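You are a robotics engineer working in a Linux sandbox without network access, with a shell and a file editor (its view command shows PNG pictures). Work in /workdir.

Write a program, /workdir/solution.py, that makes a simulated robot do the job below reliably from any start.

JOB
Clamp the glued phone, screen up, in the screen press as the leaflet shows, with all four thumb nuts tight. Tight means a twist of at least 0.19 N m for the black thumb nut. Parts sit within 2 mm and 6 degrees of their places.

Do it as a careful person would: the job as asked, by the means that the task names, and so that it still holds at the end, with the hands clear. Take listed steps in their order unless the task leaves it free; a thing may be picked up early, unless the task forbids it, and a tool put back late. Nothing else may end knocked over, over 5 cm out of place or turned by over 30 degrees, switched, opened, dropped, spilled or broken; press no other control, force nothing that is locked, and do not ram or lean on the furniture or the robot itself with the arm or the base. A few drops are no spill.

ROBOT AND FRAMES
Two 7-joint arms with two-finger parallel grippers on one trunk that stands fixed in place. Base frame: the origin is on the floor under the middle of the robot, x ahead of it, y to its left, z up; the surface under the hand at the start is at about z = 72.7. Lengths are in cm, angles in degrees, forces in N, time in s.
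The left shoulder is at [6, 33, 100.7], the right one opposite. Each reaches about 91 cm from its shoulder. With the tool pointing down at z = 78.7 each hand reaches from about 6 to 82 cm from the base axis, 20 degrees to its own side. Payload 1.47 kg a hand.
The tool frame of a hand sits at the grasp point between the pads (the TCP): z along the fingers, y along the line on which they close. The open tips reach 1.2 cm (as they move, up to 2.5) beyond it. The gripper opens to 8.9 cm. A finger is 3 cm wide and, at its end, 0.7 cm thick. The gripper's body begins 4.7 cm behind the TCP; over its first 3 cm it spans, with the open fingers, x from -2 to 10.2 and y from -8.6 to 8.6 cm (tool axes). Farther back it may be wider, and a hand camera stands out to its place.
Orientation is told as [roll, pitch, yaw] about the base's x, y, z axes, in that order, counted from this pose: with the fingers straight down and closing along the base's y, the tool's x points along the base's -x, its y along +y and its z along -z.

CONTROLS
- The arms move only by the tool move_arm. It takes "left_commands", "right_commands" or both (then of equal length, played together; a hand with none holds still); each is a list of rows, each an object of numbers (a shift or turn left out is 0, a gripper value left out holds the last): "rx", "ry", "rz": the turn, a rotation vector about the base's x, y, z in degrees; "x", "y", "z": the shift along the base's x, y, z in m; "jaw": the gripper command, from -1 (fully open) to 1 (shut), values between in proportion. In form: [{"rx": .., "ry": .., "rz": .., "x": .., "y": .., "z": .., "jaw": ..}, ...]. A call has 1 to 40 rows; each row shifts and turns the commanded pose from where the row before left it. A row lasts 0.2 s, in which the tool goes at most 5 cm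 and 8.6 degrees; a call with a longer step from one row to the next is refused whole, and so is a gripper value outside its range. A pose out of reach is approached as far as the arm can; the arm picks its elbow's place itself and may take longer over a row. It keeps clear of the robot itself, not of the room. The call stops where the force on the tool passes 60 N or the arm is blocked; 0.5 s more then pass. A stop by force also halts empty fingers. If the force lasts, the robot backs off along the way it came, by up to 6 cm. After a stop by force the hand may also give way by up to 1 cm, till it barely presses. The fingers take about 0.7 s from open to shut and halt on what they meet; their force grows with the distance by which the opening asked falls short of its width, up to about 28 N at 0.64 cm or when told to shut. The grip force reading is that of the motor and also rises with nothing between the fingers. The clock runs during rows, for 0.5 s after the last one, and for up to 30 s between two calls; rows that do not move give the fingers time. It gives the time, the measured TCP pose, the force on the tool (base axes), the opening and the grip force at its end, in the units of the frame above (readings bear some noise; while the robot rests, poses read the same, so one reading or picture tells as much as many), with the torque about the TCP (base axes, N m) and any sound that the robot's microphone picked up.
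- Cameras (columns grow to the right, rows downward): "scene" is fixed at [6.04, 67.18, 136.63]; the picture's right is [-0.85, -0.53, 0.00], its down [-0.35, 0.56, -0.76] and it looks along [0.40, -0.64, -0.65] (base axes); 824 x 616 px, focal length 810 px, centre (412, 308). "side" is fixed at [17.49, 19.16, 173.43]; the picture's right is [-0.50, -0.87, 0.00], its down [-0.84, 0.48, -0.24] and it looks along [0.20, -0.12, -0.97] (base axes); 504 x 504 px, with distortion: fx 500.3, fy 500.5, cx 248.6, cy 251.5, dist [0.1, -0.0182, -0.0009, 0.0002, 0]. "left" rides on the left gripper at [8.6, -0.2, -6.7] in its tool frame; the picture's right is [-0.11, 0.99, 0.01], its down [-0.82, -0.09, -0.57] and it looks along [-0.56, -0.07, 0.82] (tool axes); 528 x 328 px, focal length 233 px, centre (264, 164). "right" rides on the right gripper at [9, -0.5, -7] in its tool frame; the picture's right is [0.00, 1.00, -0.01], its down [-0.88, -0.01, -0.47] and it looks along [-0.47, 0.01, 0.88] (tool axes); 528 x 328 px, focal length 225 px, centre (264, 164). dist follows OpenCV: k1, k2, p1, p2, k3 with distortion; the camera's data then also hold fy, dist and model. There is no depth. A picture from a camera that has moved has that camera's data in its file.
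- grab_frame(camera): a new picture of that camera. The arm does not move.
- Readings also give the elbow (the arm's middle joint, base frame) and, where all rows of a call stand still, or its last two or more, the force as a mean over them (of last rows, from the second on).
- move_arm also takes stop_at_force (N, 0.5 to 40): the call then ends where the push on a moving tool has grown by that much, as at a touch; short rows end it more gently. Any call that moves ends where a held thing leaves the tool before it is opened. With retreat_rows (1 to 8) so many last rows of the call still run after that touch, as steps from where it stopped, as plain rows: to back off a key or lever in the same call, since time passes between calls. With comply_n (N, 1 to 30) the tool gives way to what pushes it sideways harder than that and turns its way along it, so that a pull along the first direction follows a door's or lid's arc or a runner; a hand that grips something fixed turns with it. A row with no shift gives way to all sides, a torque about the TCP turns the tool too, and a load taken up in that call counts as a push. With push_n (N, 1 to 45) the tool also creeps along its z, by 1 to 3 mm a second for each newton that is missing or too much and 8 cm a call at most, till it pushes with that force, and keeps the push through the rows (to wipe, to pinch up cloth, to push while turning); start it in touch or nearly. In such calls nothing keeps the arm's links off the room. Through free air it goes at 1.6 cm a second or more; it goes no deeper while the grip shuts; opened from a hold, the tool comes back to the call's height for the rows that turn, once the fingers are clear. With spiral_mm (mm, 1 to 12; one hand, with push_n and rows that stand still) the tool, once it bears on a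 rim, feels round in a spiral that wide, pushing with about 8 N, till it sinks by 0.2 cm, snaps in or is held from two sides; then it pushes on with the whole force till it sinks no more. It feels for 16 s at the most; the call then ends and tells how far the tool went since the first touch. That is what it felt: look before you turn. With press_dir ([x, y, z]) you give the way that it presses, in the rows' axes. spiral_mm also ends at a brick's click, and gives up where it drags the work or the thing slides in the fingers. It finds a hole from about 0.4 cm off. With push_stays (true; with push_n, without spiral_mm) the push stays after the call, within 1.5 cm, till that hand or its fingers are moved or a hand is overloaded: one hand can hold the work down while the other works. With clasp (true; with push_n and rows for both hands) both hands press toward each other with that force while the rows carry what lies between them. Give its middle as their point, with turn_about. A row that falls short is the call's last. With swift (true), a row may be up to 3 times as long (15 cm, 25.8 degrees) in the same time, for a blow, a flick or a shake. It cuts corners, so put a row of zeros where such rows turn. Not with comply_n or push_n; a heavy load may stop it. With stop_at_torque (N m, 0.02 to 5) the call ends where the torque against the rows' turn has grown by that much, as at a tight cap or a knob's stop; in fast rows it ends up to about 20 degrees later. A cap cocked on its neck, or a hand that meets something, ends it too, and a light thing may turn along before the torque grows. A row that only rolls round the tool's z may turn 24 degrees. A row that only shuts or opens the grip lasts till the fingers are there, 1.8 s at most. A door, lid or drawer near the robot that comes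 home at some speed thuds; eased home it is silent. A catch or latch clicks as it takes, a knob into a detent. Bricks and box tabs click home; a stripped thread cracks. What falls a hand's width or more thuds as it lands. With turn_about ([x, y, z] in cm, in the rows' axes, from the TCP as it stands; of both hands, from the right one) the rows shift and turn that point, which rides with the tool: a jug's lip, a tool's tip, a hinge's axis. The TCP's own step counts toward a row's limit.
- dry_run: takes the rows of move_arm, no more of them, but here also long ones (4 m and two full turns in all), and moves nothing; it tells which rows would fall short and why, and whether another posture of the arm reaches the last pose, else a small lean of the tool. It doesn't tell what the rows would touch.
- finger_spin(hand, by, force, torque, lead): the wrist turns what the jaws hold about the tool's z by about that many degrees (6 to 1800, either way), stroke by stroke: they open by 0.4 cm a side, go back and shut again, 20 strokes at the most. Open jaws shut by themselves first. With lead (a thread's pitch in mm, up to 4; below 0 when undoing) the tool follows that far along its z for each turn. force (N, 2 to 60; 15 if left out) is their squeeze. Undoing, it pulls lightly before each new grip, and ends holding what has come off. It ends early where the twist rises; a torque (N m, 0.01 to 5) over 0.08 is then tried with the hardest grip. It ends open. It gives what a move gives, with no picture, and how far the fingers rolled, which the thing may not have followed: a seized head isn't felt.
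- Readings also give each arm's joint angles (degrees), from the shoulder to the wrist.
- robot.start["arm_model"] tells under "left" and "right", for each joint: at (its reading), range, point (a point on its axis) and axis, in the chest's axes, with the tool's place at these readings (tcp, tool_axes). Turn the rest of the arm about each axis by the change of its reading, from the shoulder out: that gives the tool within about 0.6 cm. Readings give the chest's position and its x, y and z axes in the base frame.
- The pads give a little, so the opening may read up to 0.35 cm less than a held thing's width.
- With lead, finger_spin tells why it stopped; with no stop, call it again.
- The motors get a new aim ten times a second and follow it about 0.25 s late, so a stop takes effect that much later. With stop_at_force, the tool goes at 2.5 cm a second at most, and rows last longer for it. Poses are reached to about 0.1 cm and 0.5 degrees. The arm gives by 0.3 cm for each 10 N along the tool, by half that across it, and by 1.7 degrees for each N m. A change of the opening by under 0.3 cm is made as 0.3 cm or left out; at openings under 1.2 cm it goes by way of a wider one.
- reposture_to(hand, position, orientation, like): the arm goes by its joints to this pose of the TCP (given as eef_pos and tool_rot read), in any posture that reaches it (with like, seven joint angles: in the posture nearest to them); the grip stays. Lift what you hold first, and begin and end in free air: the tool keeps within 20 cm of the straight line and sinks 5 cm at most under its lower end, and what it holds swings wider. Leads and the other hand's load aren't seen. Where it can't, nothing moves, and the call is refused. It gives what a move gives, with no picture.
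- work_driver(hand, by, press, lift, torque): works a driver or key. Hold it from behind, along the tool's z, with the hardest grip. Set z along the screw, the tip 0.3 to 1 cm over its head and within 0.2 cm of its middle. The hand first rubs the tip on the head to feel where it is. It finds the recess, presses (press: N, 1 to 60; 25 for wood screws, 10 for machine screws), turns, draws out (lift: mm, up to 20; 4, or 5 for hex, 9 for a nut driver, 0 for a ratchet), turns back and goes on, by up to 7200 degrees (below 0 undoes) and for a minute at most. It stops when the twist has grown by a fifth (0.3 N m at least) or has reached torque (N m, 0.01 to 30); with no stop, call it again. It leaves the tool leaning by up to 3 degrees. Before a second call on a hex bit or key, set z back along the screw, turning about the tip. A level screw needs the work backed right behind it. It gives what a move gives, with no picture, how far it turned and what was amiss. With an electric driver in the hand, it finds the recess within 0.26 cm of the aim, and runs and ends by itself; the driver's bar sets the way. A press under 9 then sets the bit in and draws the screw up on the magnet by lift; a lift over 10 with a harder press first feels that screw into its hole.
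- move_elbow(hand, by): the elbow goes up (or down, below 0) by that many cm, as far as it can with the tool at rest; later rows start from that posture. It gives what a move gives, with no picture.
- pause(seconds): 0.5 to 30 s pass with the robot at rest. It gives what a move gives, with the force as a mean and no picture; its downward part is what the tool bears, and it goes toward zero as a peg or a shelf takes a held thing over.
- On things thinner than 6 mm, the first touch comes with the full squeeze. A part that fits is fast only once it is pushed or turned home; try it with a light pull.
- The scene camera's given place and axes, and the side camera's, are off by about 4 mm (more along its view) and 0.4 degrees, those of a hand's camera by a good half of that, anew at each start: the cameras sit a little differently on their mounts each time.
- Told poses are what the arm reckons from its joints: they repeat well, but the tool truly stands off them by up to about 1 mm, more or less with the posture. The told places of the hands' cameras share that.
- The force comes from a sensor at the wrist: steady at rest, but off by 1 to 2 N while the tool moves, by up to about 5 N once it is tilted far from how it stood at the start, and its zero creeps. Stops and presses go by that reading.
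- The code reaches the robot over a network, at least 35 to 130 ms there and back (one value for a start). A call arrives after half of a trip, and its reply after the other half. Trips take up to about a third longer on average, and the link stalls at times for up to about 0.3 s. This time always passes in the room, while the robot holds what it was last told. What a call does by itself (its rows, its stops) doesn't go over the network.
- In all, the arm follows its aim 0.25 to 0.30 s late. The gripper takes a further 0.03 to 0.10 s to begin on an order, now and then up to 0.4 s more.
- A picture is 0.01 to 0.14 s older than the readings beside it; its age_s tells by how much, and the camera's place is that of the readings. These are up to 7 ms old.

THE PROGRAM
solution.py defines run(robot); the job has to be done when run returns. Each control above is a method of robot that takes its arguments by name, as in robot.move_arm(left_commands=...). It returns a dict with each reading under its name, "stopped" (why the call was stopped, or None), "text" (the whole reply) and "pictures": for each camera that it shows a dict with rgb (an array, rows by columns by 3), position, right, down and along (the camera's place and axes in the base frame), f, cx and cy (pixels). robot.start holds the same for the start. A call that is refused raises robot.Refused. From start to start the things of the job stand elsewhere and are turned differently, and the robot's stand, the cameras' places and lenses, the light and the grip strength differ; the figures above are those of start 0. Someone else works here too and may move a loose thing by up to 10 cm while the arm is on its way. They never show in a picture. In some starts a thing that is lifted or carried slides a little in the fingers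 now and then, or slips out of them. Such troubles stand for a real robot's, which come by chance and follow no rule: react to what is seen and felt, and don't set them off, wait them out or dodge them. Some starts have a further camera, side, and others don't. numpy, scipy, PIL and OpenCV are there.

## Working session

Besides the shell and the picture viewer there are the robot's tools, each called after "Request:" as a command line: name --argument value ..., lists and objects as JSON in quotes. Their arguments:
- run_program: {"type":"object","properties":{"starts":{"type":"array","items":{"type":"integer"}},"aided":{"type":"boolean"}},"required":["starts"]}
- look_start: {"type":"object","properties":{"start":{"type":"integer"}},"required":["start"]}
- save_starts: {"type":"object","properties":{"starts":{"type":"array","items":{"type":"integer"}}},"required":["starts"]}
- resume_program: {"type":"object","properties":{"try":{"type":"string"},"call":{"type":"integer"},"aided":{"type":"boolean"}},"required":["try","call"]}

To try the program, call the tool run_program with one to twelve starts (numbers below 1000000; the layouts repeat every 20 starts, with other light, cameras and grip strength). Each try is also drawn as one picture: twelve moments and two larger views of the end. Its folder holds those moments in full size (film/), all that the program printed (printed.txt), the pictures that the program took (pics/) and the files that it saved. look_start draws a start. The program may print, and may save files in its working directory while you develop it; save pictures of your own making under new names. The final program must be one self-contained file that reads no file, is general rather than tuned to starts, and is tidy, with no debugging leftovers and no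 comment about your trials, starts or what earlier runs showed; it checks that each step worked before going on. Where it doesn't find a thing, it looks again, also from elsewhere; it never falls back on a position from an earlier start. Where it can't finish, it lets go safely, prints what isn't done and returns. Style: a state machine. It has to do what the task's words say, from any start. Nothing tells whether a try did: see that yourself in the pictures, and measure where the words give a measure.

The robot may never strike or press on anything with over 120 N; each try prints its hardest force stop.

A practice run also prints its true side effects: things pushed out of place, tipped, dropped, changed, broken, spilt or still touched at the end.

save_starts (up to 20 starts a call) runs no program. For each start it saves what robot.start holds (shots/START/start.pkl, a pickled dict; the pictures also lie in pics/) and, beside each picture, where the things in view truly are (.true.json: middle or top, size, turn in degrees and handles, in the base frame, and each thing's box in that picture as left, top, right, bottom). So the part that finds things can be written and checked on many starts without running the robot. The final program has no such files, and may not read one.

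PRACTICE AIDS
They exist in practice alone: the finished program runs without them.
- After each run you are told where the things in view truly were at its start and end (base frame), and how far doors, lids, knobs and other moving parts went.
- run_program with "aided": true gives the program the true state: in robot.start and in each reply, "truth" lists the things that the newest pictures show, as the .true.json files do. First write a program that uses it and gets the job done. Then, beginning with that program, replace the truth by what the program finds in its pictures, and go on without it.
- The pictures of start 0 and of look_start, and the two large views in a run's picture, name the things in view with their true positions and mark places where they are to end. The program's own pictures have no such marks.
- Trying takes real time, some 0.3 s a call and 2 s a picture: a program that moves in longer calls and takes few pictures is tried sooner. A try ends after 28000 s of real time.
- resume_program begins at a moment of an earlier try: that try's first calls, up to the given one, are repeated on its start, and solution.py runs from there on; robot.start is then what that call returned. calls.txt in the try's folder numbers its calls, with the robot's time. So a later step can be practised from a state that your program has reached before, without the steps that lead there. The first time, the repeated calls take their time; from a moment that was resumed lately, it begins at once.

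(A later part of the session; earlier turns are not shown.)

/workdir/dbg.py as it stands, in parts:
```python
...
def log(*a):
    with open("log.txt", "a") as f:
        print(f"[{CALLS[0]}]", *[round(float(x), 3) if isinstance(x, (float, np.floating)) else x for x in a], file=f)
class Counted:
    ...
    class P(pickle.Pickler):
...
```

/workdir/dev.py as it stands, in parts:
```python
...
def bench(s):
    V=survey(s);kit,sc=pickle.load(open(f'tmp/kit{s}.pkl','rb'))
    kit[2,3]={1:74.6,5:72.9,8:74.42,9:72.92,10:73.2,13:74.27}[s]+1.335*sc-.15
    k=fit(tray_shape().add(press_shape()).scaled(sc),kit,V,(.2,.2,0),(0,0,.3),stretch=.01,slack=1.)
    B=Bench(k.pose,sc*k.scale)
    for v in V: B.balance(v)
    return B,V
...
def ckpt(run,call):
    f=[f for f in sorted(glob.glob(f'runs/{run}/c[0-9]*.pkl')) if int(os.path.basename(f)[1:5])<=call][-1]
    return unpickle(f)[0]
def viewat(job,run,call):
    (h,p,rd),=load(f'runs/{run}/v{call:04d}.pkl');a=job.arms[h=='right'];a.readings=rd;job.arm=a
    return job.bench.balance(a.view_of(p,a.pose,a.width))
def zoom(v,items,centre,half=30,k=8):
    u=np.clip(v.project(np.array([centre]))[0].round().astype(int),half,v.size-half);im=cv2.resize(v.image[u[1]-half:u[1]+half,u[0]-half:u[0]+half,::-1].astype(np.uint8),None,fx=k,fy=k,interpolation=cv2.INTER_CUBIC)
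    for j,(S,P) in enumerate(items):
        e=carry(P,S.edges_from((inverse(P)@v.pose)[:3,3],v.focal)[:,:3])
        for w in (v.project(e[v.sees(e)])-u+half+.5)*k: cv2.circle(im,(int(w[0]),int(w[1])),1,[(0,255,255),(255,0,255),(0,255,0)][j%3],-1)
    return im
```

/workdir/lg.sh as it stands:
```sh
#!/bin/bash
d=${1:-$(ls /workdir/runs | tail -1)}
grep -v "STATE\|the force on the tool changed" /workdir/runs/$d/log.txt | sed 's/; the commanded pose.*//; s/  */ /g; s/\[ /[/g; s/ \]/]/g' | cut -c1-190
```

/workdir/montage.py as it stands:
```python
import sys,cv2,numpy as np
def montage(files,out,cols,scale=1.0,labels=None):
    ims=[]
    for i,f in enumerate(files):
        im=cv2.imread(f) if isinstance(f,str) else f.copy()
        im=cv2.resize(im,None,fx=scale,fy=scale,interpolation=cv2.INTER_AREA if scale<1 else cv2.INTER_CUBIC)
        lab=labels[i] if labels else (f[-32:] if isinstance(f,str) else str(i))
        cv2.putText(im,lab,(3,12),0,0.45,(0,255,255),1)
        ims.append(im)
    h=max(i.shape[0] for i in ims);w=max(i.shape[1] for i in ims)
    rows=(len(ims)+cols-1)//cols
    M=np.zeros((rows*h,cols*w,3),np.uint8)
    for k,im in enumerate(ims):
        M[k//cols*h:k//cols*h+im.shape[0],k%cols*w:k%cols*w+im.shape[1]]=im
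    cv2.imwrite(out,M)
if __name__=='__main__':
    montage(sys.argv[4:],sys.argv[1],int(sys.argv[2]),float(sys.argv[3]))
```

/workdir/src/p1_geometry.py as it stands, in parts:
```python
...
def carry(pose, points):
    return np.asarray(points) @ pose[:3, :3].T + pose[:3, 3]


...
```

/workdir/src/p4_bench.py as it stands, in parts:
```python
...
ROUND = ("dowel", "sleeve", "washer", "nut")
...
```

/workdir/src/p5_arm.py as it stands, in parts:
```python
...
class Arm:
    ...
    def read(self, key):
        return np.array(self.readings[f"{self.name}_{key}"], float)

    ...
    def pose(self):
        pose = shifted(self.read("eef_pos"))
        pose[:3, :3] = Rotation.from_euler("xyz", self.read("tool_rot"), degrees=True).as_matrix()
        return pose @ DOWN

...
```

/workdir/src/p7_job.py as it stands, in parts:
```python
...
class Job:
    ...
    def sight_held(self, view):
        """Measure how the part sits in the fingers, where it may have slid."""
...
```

View /workdir/tmp/m.png

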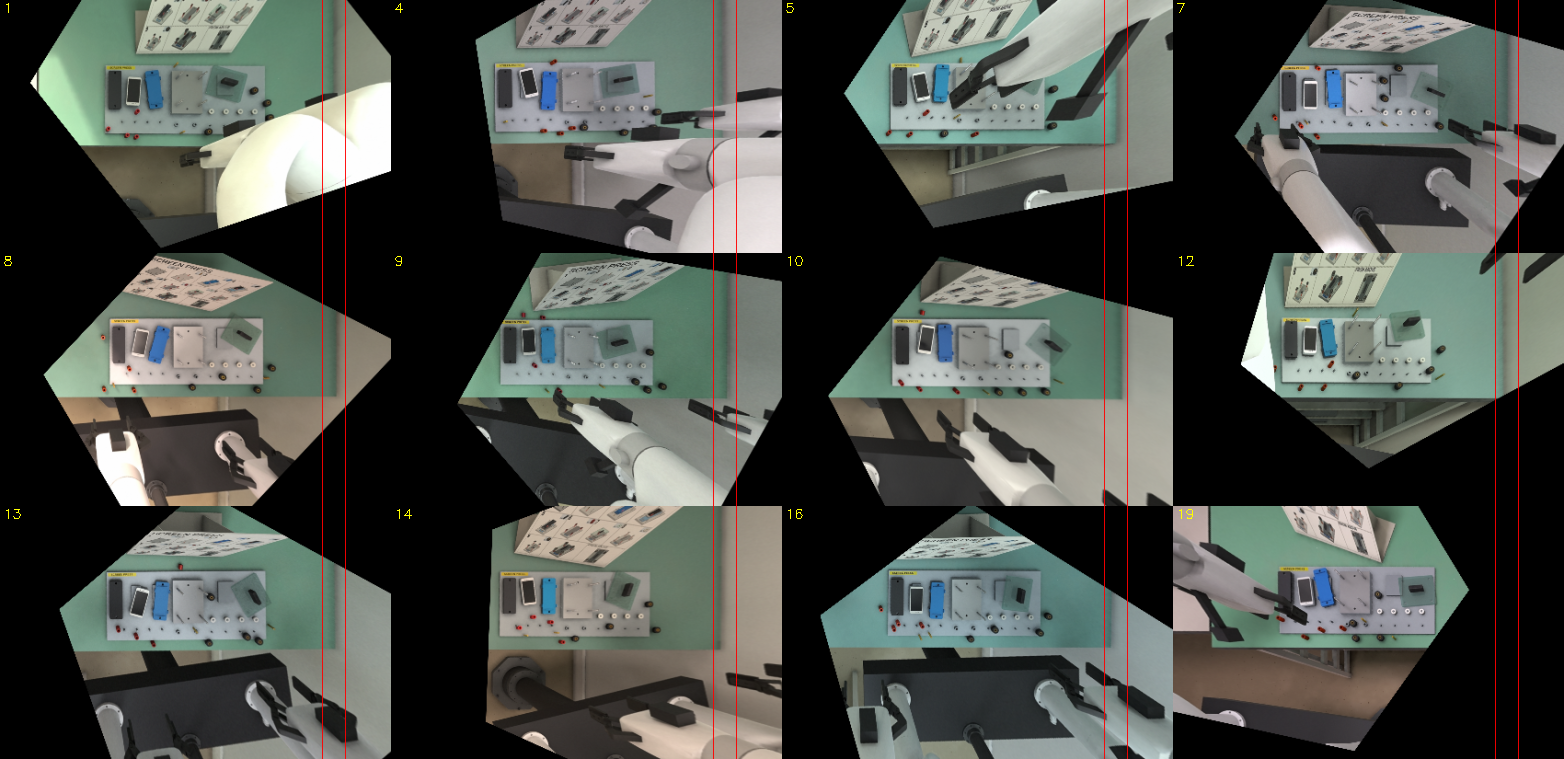

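```bash
cd /workdir && cat > t31.py <<'E'
import sys,glob
for d in sorted(glob.glob(f'runs/{sys.argv[1]}_*')):
    out='';k=None
    for l in open(d+'/log.txt'):
        w=l.replace('[',' ').replace(']',' ').split()
        if len(w)<2: continue
        if w[1]=='MOVE':
            k=w[2]
            if k=='dowel': out+=f'\n   {w[3][0]} lean{w[-3]} {w[-1]}:'
        if k!='dowel': continue
        if w[1] in('first','entry','spiral'): out+=f' {w[1][0]}{w[4]}'
        if w[1]=='touch': out+=f' T{w[2][0]}{w[5]}'
        if w[1] in('SLID','SETBACK','pinch'): out+=' '+w[1]
        if w[1]=='pushed': out+=f' P({w[2]},{w[5]})'
    print(d[9:],out)
E
python t31.py 034; grep -h "hardest\|force stop" runs/034_*/printed.txt | head; grep -A12 "STATE PRESS_HOME" runs/034_start5/log.txt | head -30 | cut -c1-200
```

```text
start1 
   l lean0. 1: SLID f0.46 e0.45 Tl0.89 Tl-1.03 SETBACK
   r lean30. 0: f0.79 e0.75 s0.23 Tr0.32 Tr0.01 pinch pinch
   r lean62. None: SETBACK
   r lean62. None: SETBACK
   r lean62. None:
   r lean0. 1: f0.59 e0.01 Tr0.01 pinch pinch
start10 
   r lean0. 1: f0.8 e0.75 s0.53 Tr0.46 Tr0.13 pinch pinch
   r lean0. 0: f0.82 e0.77 s0.42 Tr0.37 Tr0.05 pinch pinch
start12 
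   r lean0. 1: e0.06 Tr-0.09 pinch pinch
   r lean10. 0: SLID f0.69 e-0.01 Tr-0.02 pinch pinch
start13 
   r lean0. 1: f0.77 e0.57 Tr0.58 Tr0.02 pinch pinch
   r lean0. 0: f0.81 e0.61 Tr0.59 Tr0.04 pinch pinch
start14 
   l lean0. 1: f0.77 e0.67 s0.25 Tl0.4 Tl-0.01 pinch pinch
   l lean10. 0: f0.75 e0.71 s0.06 Tl0.25 Tl-0.1 pinch pinch
start16 
   l lean0. 1: f0.37 e0.04 Tl0.02 pinch pinch
   l lean0. 0: f0.76 e0.74 s0.52 Tl0.48 Tl0.07 pinch pinch
start19 
   r lean0. 1: f0.73 e0.34 Tr0.3 Tr0.06 pinch pinch
   r lean10. 0: e0.03 Tr-0.01 pinch pinch
start4 
   r lean0. 1: f0.81 e0.78 s0.49 Tr0.36 Tr-0.1 pinch pinch
   l lean10. 0: e0.05 Tl-0.07 pinch pinch
start5 
   r lean0. 1: f0.76 e0.56 Tr0.52 Tr0. pinch pinch
   r lean62. None:
   r lean0. 0: f0.73 e0.54 Tr0.54 Tr0.02 pinch pinch
start7 
   r lean0. 1: f0.8 e0.72 s0.31 Tr0.39 Tr0.05 pinch pinch
   l lean10. 0: SETBACK SETBACK SETBACK SETBACK
start8 
   l lean0. 1: f0.85 e0.84 s0.04 Tr0. pinch pinch
   r lean62. None: SLID
   r lean0. 0: f0.84 e-0. Tr-0.02 pinch pinch
start9 
   r lean0. 1: f0.78 e0.56 Tr0.52 Tr-0. pinch pinch SETBACK
   r lean0. 0: SLID f0.51 e0.52 Tr-0.96 SETBACK
   l lean62. None:
   r lean0. 0: f0.75 e0.73 s0.14 Tr0.28 Tr0.03 pinch pinch
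[71] STATE PRESS_HOME 140.0 23:19:16
[75]   stop: stopped in row 14 (right hand): the force on the tool changed by as much as was asked; the commanded pose now lies on the row's line, as far along as the tool got
[75] touch right [ 0.02 -0.01  0.52] -160.0 0.0
[80]   stop: stopped in row 20 (right hand): the force on the tool changed by as much as was asked; the commanded pose now lies on the row's line, as far along as the tool got
[80] touch right [ 0.04 -0.02  0.  ] -160.0 0.0
[80] STATE STRAIGHTEN 166.7 23:19:56
[83] press [-0.    0.02  0.  ] [ 0.01 -0.01 -0.04] 0.963 1290
[85] pinch -118 0.75 [0.5 0.1 0.1]
[90] press [ 0.07 -0.08  0.  ] [-0.01 -0.17  0.04] 0.984 721
[92] pinch -208 0.75 [0.2 0.3 0.3]
[95] STATE CHECK 193.6 23:20:15
[95] STATE CHOOSE 193.6 23:20:15
[96] MOVE dowel right 22.324 relays 1 [ 73.76 -16.82  72.45] yaw/lean [346. -28. 257.  62.] seat None
--
[139] STATE PRESS_HOME 279.9 23:21:40
[143]   stop: stopped in row 14 (right hand): the force on the tool changed by as much as was asked; the commanded pose now lies on the row's line, as far along as the tool got
[143] touch right [0.03 0.04 0.54] -160.0 0.0
[145]   stop: stopped in row 3 (right hand): the force on the tool passed its limit at 60 N (the readings are from after the stop); the commanded pose is now the measured one
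[148]   stop: stopped in row 21 (right hand): the force on the tool changed by as much as was asked; the commanded pose now lies on the row's line, as far along as the tool got
[148] touch right [0.08 0.04 0.02] -160.0 0.0
[148] STATE STRAIGHTEN 304.6 23:22:14
[151] press [0.03 0.   0.  ] [0.15 0.11 0.02] 0.934 1004
[153] pinch -133 0.72 [0.4 1.  0.2]
[158] press [ 0.04 -0.11  0.  ] [ 0.02 -0.17  0.02] 0.958 960
[160] pinch -224 0.72 [0.4 0.7 0. ]
[163] STATE CHECK 331.4 23:22:38
[163] STATE CHOOSE 331.4 23:22:38
--
[319] STATE PRESS_HOME 612.9 23:28:59
[324]   stop: stopped in row 21 (right hand): the force on the tool changed by as much as was asked; the commanded pose now lies on the row's line, as far along as the tool got
```

```bash
cd /workdir && for a in "1 5[6-9]\|6[0-9]\|7[0-5]" "9 12[0-9]\|13[0-3]" "12 12[3-9]\|13[0-9]"; do set -- $a; ./lg.sh 034_start$1 | grep "^\[\($2\)\]"; done; cat > t32.py <<'E'
from dev import *
ims=[];L=[]
for r,c0,cs in (('034_start1',59,(61,64)),('034_start9',121,(123,126)),('034_start12',124,(126,129)),('034_start7',58,(60,63))):
    job=ckpt(r,c0+1)
    for c in cs:
        v=viewat(job,r,c);g=job.arm.pose@job.held;job.sight_held(v);S=job.bench.shapes['dowel']
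        ims.append(zoom(v,[(S,g),(S,job.arm.pose@job.held)],carry(g,Z*1.3),40,5));L.append(f'{r[9:]} {c}')
montage(ims,'tmp/m.png',4,1.0,L)
E
python t32.py >/dev/null
```

```text
[57] down [-0.02 0.02 -0.04]
[58] grip 0.033 27.5 [0.5 -0.3 0.3]
[61] held [0.01 -0.08 0.03] [0.13 -0.03 -0.] 0.622 [-0.16 -0.04 -0.1] [0.1 3.55 0.03] 0.845
[61] SLID
[61] press [0. -0.14 0.] [-0.07 0.17 -0.18] 0.9 1040
[64] held [0. 0.03 -0.] [0.1 -0.01 -0.02] 0.817 [0.11 0.02 -0.13] [0.2 -1.73 -0.03] 0.837
[64] press [-0.02 -0.03 0.] [-0.06 0.1 0.1] 0.894 1025
[73] first [-0.01 -0.07 0.46] [0.08 -0.07 -0.] depth 0.91 [-1. 0.5 3.6] 138.5
[74] entry [0.08 -0.15 0.45] [-0.05 -0.24 -0.01] depth 0.91 [-1.9 0.6 8.5] 141.5
[120] grip 0.008 28.3 [0.2 -0.7 0.1]
[123] held [-0.08 0.06 -0.07] [0.09 -0.09 -0.] 0.773 [0.04 0.05 -0.18] [0.16 5.12 -0.07] 0.921
[123] SLID
[123] press [-0.22 -0.01 0.] [0.41 -0.74 0.07] 0.795 895
[126] held [-0.04 0.01 -0.03] [0.16 -0.04 -0.01] 0.849 [-0.07 0.01 -0.01] [0.25 0.2 -0.07] 0.849
[126] press [0.11 0.08 0.] [0.17 -0.16 -0.03] 0.848 1195
[130] first [0.02 0.06 0.51] [0. -0.04 0.] depth 0.856 [-0.5 -1. 2.6] 274.3
[131] entry [0.12 0.13 0.52] [0.12 -0.29 -0.08] depth 0.856 [-1.4 -2. 9.5] 277.4
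[123] held [-0.02 -0.04 0.01] [-0.02 -0.23 -0.02] 0.773 [-0.16 -0.05 0.12] [0.04 -1.87 -0.03] 0.885
[123] press [-0.34 0.13 0.] [0.23 -0.52 -0.16] 0.747 781
[126] held [0. 0.03 0.02] [-0.09 -0.12 -0.] 0.799 [-0.08 -0.05 0.11] [-0.03 -0.28 -0.08] 0.94
[126] SLID
[126] press [0.22 0.01 0.] [0.12 0.05 -0.02] 0.939 1037
[135] first [-0. 0.03 0.69] [-0.12 0.15 0.] depth 0.851 [-0.7 -0.5 2.7] 245.9
[136] entry [0.03 0.07 -0.01] [-0.12 0.15 0.1] depth 0.851 [-3.7 -2. 8.8] 248.9Traceback (most recent call last):
  File "/workdir/t32.py", line 6, in <module>
    v=viewat(job,r,c);g=job.arm.pose@job.held;job.sight_held(v);S=job.bench.shapes['dowel']
  File "/workdir/dev.py", line 59, in viewat
    (h,p,rd),=load(f'runs/{run}/v{call:04d}.pkl');a=job.arms[h=='right'];a.readings=rd;job.arm=a
    ^^^^^^^^^
ValueError: not enough values to unpack (expected 1, got 0)
```

View /workdir/tmp/m.png

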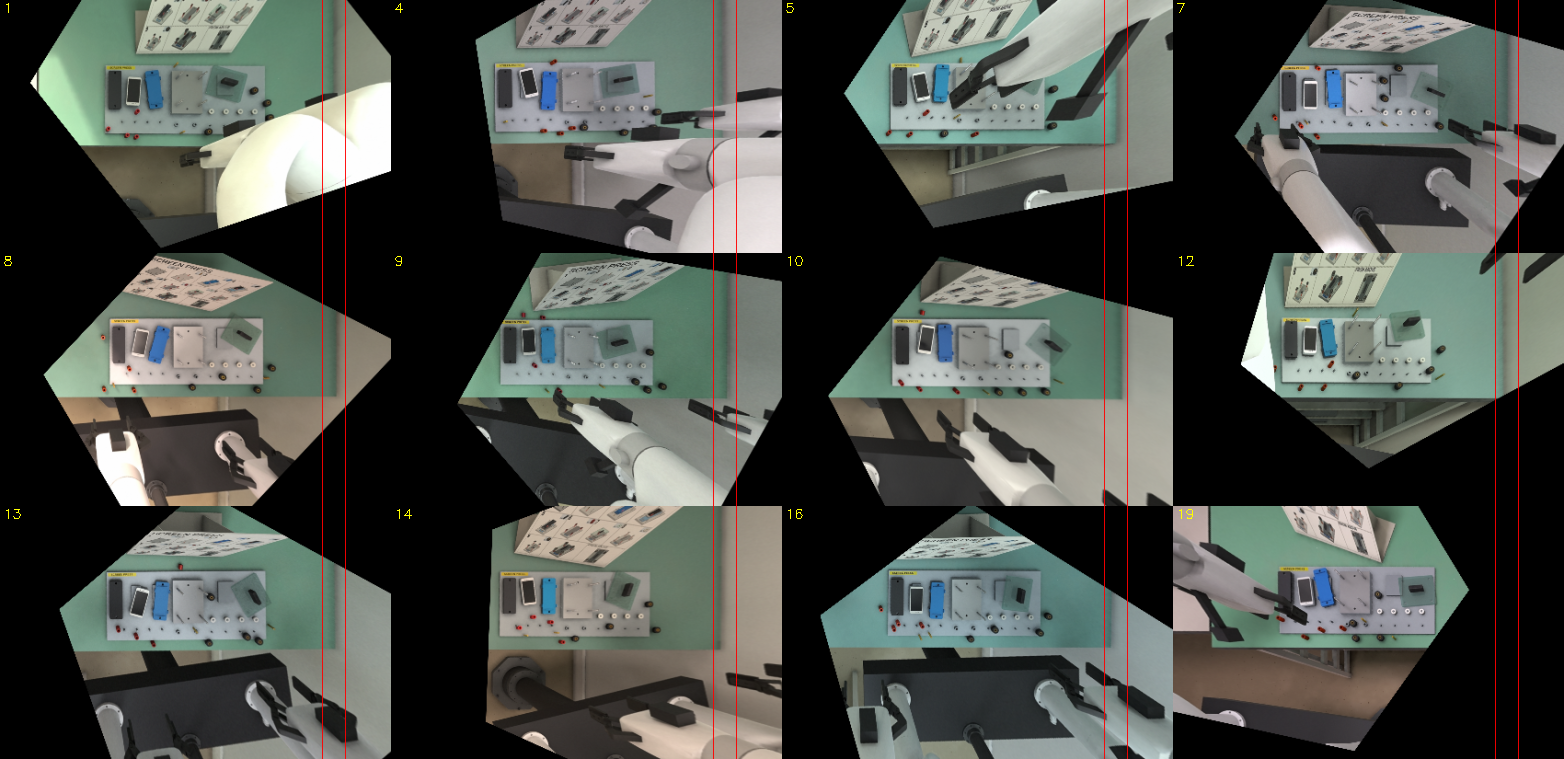

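```bash
cd /workdir && cat > t32.py <<'E'
from dev import *
import dev
ims=[];L=[]
for d in sorted(glob.glob('runs/03[1-4]*')):
    lines=open(d+'/log.txt').read().split('\n');r=d[5:]
    for i,l in enumerate(lines):
        if 'SLID' in l:
            c=int(l[1:].split(']')[0]);job=ckpt(r,c-1);k=job.move.part.kind;vars(job.bench).setdefault('base',job.bench.kit)
            print(r,k,lines[i-1]);
            for m in [m for m in lines[i-9:i] if '] grip' in m or '] down' in m]+[m for m in lines[i+1:i+12] if any(t in m for t in('held','entry','spiral','sunk','first'))][:4]: print('       ',' '.join(m.split())[:120])
            v=viewat(job,r,c);g=job.arm.pose@job.held;dev.log=lambda *a:0;job.sight_held(v);S=job.bench.shapes[k]
            h=36 if k in ROUND else 120
            ims.append(zoom(v,[(S,g),(S,job.arm.pose@job.held)],carry(g,S.middle),h,390/2/h));L.append(f'{r} {c}')
montage(ims,'tmp/m.png',4,1.0,L)
E
python t32.py
```

```text
031_start13 dowel [108] held [-0.03  0.06 -0.04] [-0.04  0.04  0.01] 0.763 [-0.27  0.05  0.26] [-0.18 -3.52 -0.04] 0.851
        [104] down [-0.11 -0.03 0.05]
        [105] grip 0.04 28.0 [ 0.2 -0.3 -0.1]
        [111] held [ 0.03 -0.02 0.01] [-0.05 0.1 -0. ] 0.96 [ 0.05 -0.02 0.01] [0.16 0.71 0.02] 0.85
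        [117] entry [0.04 0.12 1.07] [ 0.27 0.06 -0.01] depth 0.902 [1.3 1.3 3.6] 273.5
        [119] stop: stopped in row 3 (right hand): it sank and bears again, or is held from two sides; the commanded pose is now
        [119] spiral [0.2 0.23 0.45] [-0.54 1.31 -0.08] depth 0.902 [0.4 1. 1.1] 287.5
031_start17 dowel [106] held [-0.04 -0.05 -0.03] [-0.02 -0.01  0.  ] 0.826 [-0.09 -0.05  0.02] [-0.09  0.07  0.06] 0.911
        [99] down [ 0.02 -0. -0.04]
        [100] grip 0.018 27.8 [-0.3 -0.1 0.2]
        [115] entry [0.04 0.05 0.76] [-0.14 0.15 -0. ] depth 0.916 [-1.2 1.8 3.2] 254.5
        [117] stop: stopped in row 3 (left hand): it sank and bears again, or is held from two sides; the commanded pose is now 
        [117] spiral [-0.03 0.06 0.51] [-1.86 -2.38 0.02] depth 0.916 [-0.5 0.5 1.1] 266.1
032_start17 mould [205] held [0.   0.01 0.02] [ 0.26 -0.45 -0.17] 0.567 [-0.02 -0.01 -0.06] [-0.11 -1.28 -0.05] 0.788
        [208] held [0. 0.03 0. ] [0.05 0.09 0.01] 0.767 [-0. 0.03 0.01] [0.02 0.1 0.02] 0.765
        [210] entry [-0.02 -0.03 0.92] [-0.16 -0.16 0.17] depth 1.743 [-0.5 -1.1 0.2] 407.1
        [211] sunk [-0.01 0.02 0.05] [-0.07 -0.27 0.18] depth 1.743 [-1. 0.3 4.7] 410.1
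032_start17 plate [413] held [-0.05 -0.01 -0.08] [ 0.68 -2.11  0.19] 0.741 [-0.29  0.   -0.25] [ 0.65 -2.23  0.18] 0.939
        [409] down [0.03 0.02 0.01]
        [410] grip 0.147 25.2 [0.6 1.1 0.9]
        [416] held [-0.02 -0.01 -0.02] [ 0.02 -0.11 -0.06] 0.95 [-0.01 -0.01 -0.03] [ 0.01 -0.13 -0.07] 0.946
        [425] entry [-0.06 -0.03 2.17] [0. 0.23 0.03] depth 2.854 [ 0.5 0.8 -1.4] 770.3
        [426] sunk [0.07 0.03 0.15] [ 0.16 -0.18 0.03] depth 2.854 [0. 0.8 3.7] 774.4
032_start2 dowel [64] held [-0.01 -0.   -0.01] [ 0.   -0.04  0.  ] 0.805 [-0.03 -0.01 -0.06] [ 0.05 -1.76 -0.  ] 0.931
        [57] down [-0.04 0.14 -0.09]
        [58] grip -0.043 27.6 [0.1 0. 0. ]
        [69] entry [0. 0.02 0.1 ] [-0.28 -0.21 -0.2 ] depth 0.881 [ 0.1 -0.4 2.2] 134.0
032_start3 sleeve [304] held [-0.01 -0.03 -0.08] [-0.    0.1   0.01] 0.505 [ 0.62  0.   -0.66] [-0.23 -0.65 -0.18] 0.803
        [300] down [ 0.01 0.01 -0.02]
        [301] grip 0.022 19.4 [ 0. -0.5 0.3]
        [307] held [-0.01 -0. -0. ] [-0.15 -0.1 -0.06] 0.887 [-0.04 -0. 0.01] [-0.19 -0.41 -0.15] 0.879
        [311] entry [ 0.07 -0.1 4.82] [0.03 0.1 0.03] depth 4.743 [0. 0.5 2.8] 621.5
        [313] stop: stopped in row 3 (left hand): it sank and bears again, or is held from two sides; the commanded pose is now 
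        [313] spiral [ 0.11 -0.28 0.02] [-0.61 -0.25 0.11] depth 4.743 [0.3 0.5 0.8] 626.5
032_start6 sleeve [490] held [ 0.02 -0.06  0.02] [ 0.05  0.02 -0.  ] 0.504 [ 0.27 -0.04  0.21] [-0.01  0.36 -0.06] 0.944
        [486] down [-0.02 -0. -0.03]
        [487] grip -0.021 20.6 [ 0. -0.5 0. ]
        [493] held [-0.01 0.04 -0.02] [-0.06 0.01 0.02] 0.935 [ 0.02 0.04 -0.07] [-0.08 0.01 0.06] 0.938
        [497] entry [0.07 0.01 4.53] [ 0.16 0.09 -0. ] depth 4.753 [-0.7 -1.1 3.3] 897.3
        [498] sunk [0.08 0.01 4.53] [ 0.06 -0.01 -0. ] depth 4.753 [-0.5 -1.8 5.4] 903.1
        [499] stop: stopped in row 3 (right hand): it sank and bears again, or is held from two sides; the commanded pose is nowTraceback (most recent call last):
  File "/workdir/t32.py", line 5, in <module>
    lines=open(d+'/log.txt').read().split('\n');r=d[5:]
          ~~~~^^^^^^^^^^^^^^
FileNotFoundError: [Errno 2] No such file or directory: 'runs/033_start6/log.txt'
```

View /workdir/tmp/m.png

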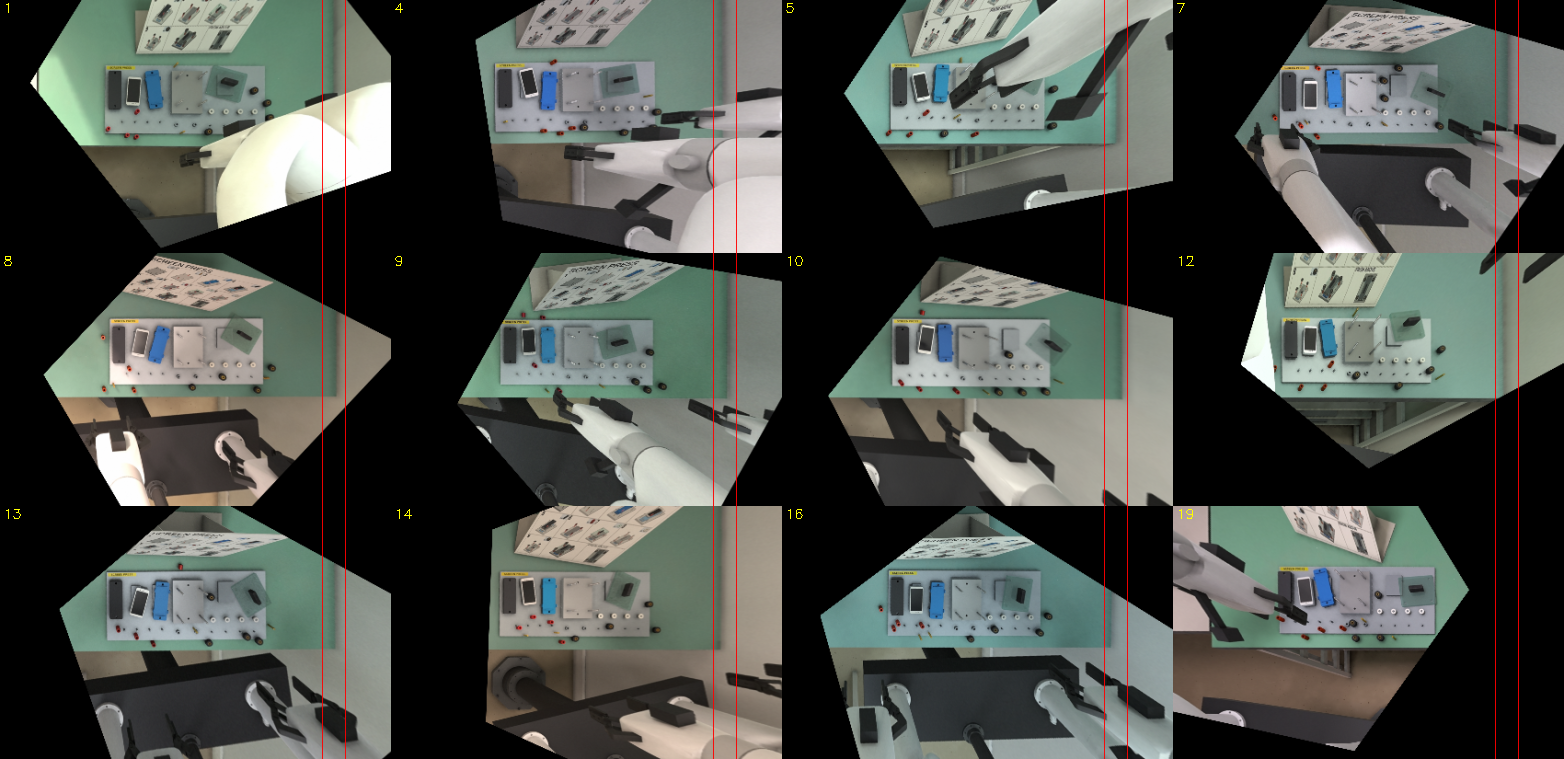

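```bash
cd /workdir && sed -i "s/03\[1-4\]/03[124]/" t32.py && python t32.py | tail -32 | grep -A6 "start10\|start8"
```

```text
034_start10 washer [442] held [-0.02  0.03 -0.01] [-0.05  0.02 -0.01] 0.5 [-0.49 -0.01  0.13] [-0.09 -2.48  0.03] 0.921
        [438] down [ 0.04 -0.01 0.04]
        [439] grip 0.022 21.9 [3.6 3.4 0. ]
        [445] held [-0.01 -0.02 -0.01] [-0.02 0.04 0.03] 0.894 [-0. -0.02 -0.01] [-0.06 0.44 0.08] 0.897
        [454] entry [0.02 0.06 1.66] [0.01 0.09 0. ] depth 1.939 [0.1 0.2 3.9] 868.3
        [455] sunk [0.08 0.08 1.66] [ 0.02 -0.01 0. ] depth 1.939 [0. 0.1 5. ] 871.9
        [459] held [-0.01 0.01 -0.02] [-0.11 -0.09 -0.02] 0.932 [ 0.04 0.02 -0.07] [-0.17 -0.13 -0.06] 0.93
--
034_start8 dowel [106] held [0.02 0.01 0.01] [-0.04 -0.04 -0.06] 0.698 [-0.04 -0.05  0.52] [ 0.11  5.36 -0.23] 0.913
        [98] down [-0.07 0. 0.07]
        [99] grip -0.007 28.4 [-0.6 0.1 0.7]
        [109] held [ 0. -0. 0.] [-0. 0.02 -0.01] 0.925 [-0.12 0.01 0.13] [-0.04 -0.74 -0.07] 0.915
034_start9 dowel [123] held [-0.08  0.06 -0.07] [ 0.09 -0.09 -0.  ] 0.773 [ 0.04  0.05 -0.18] [ 0.16  5.12 -0.07] 0.921
        [119] down [ 0.03 -0.01 -0.03]
        [120] grip 0.008 28.3 [ 0.2 -0.7 0.1]
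```

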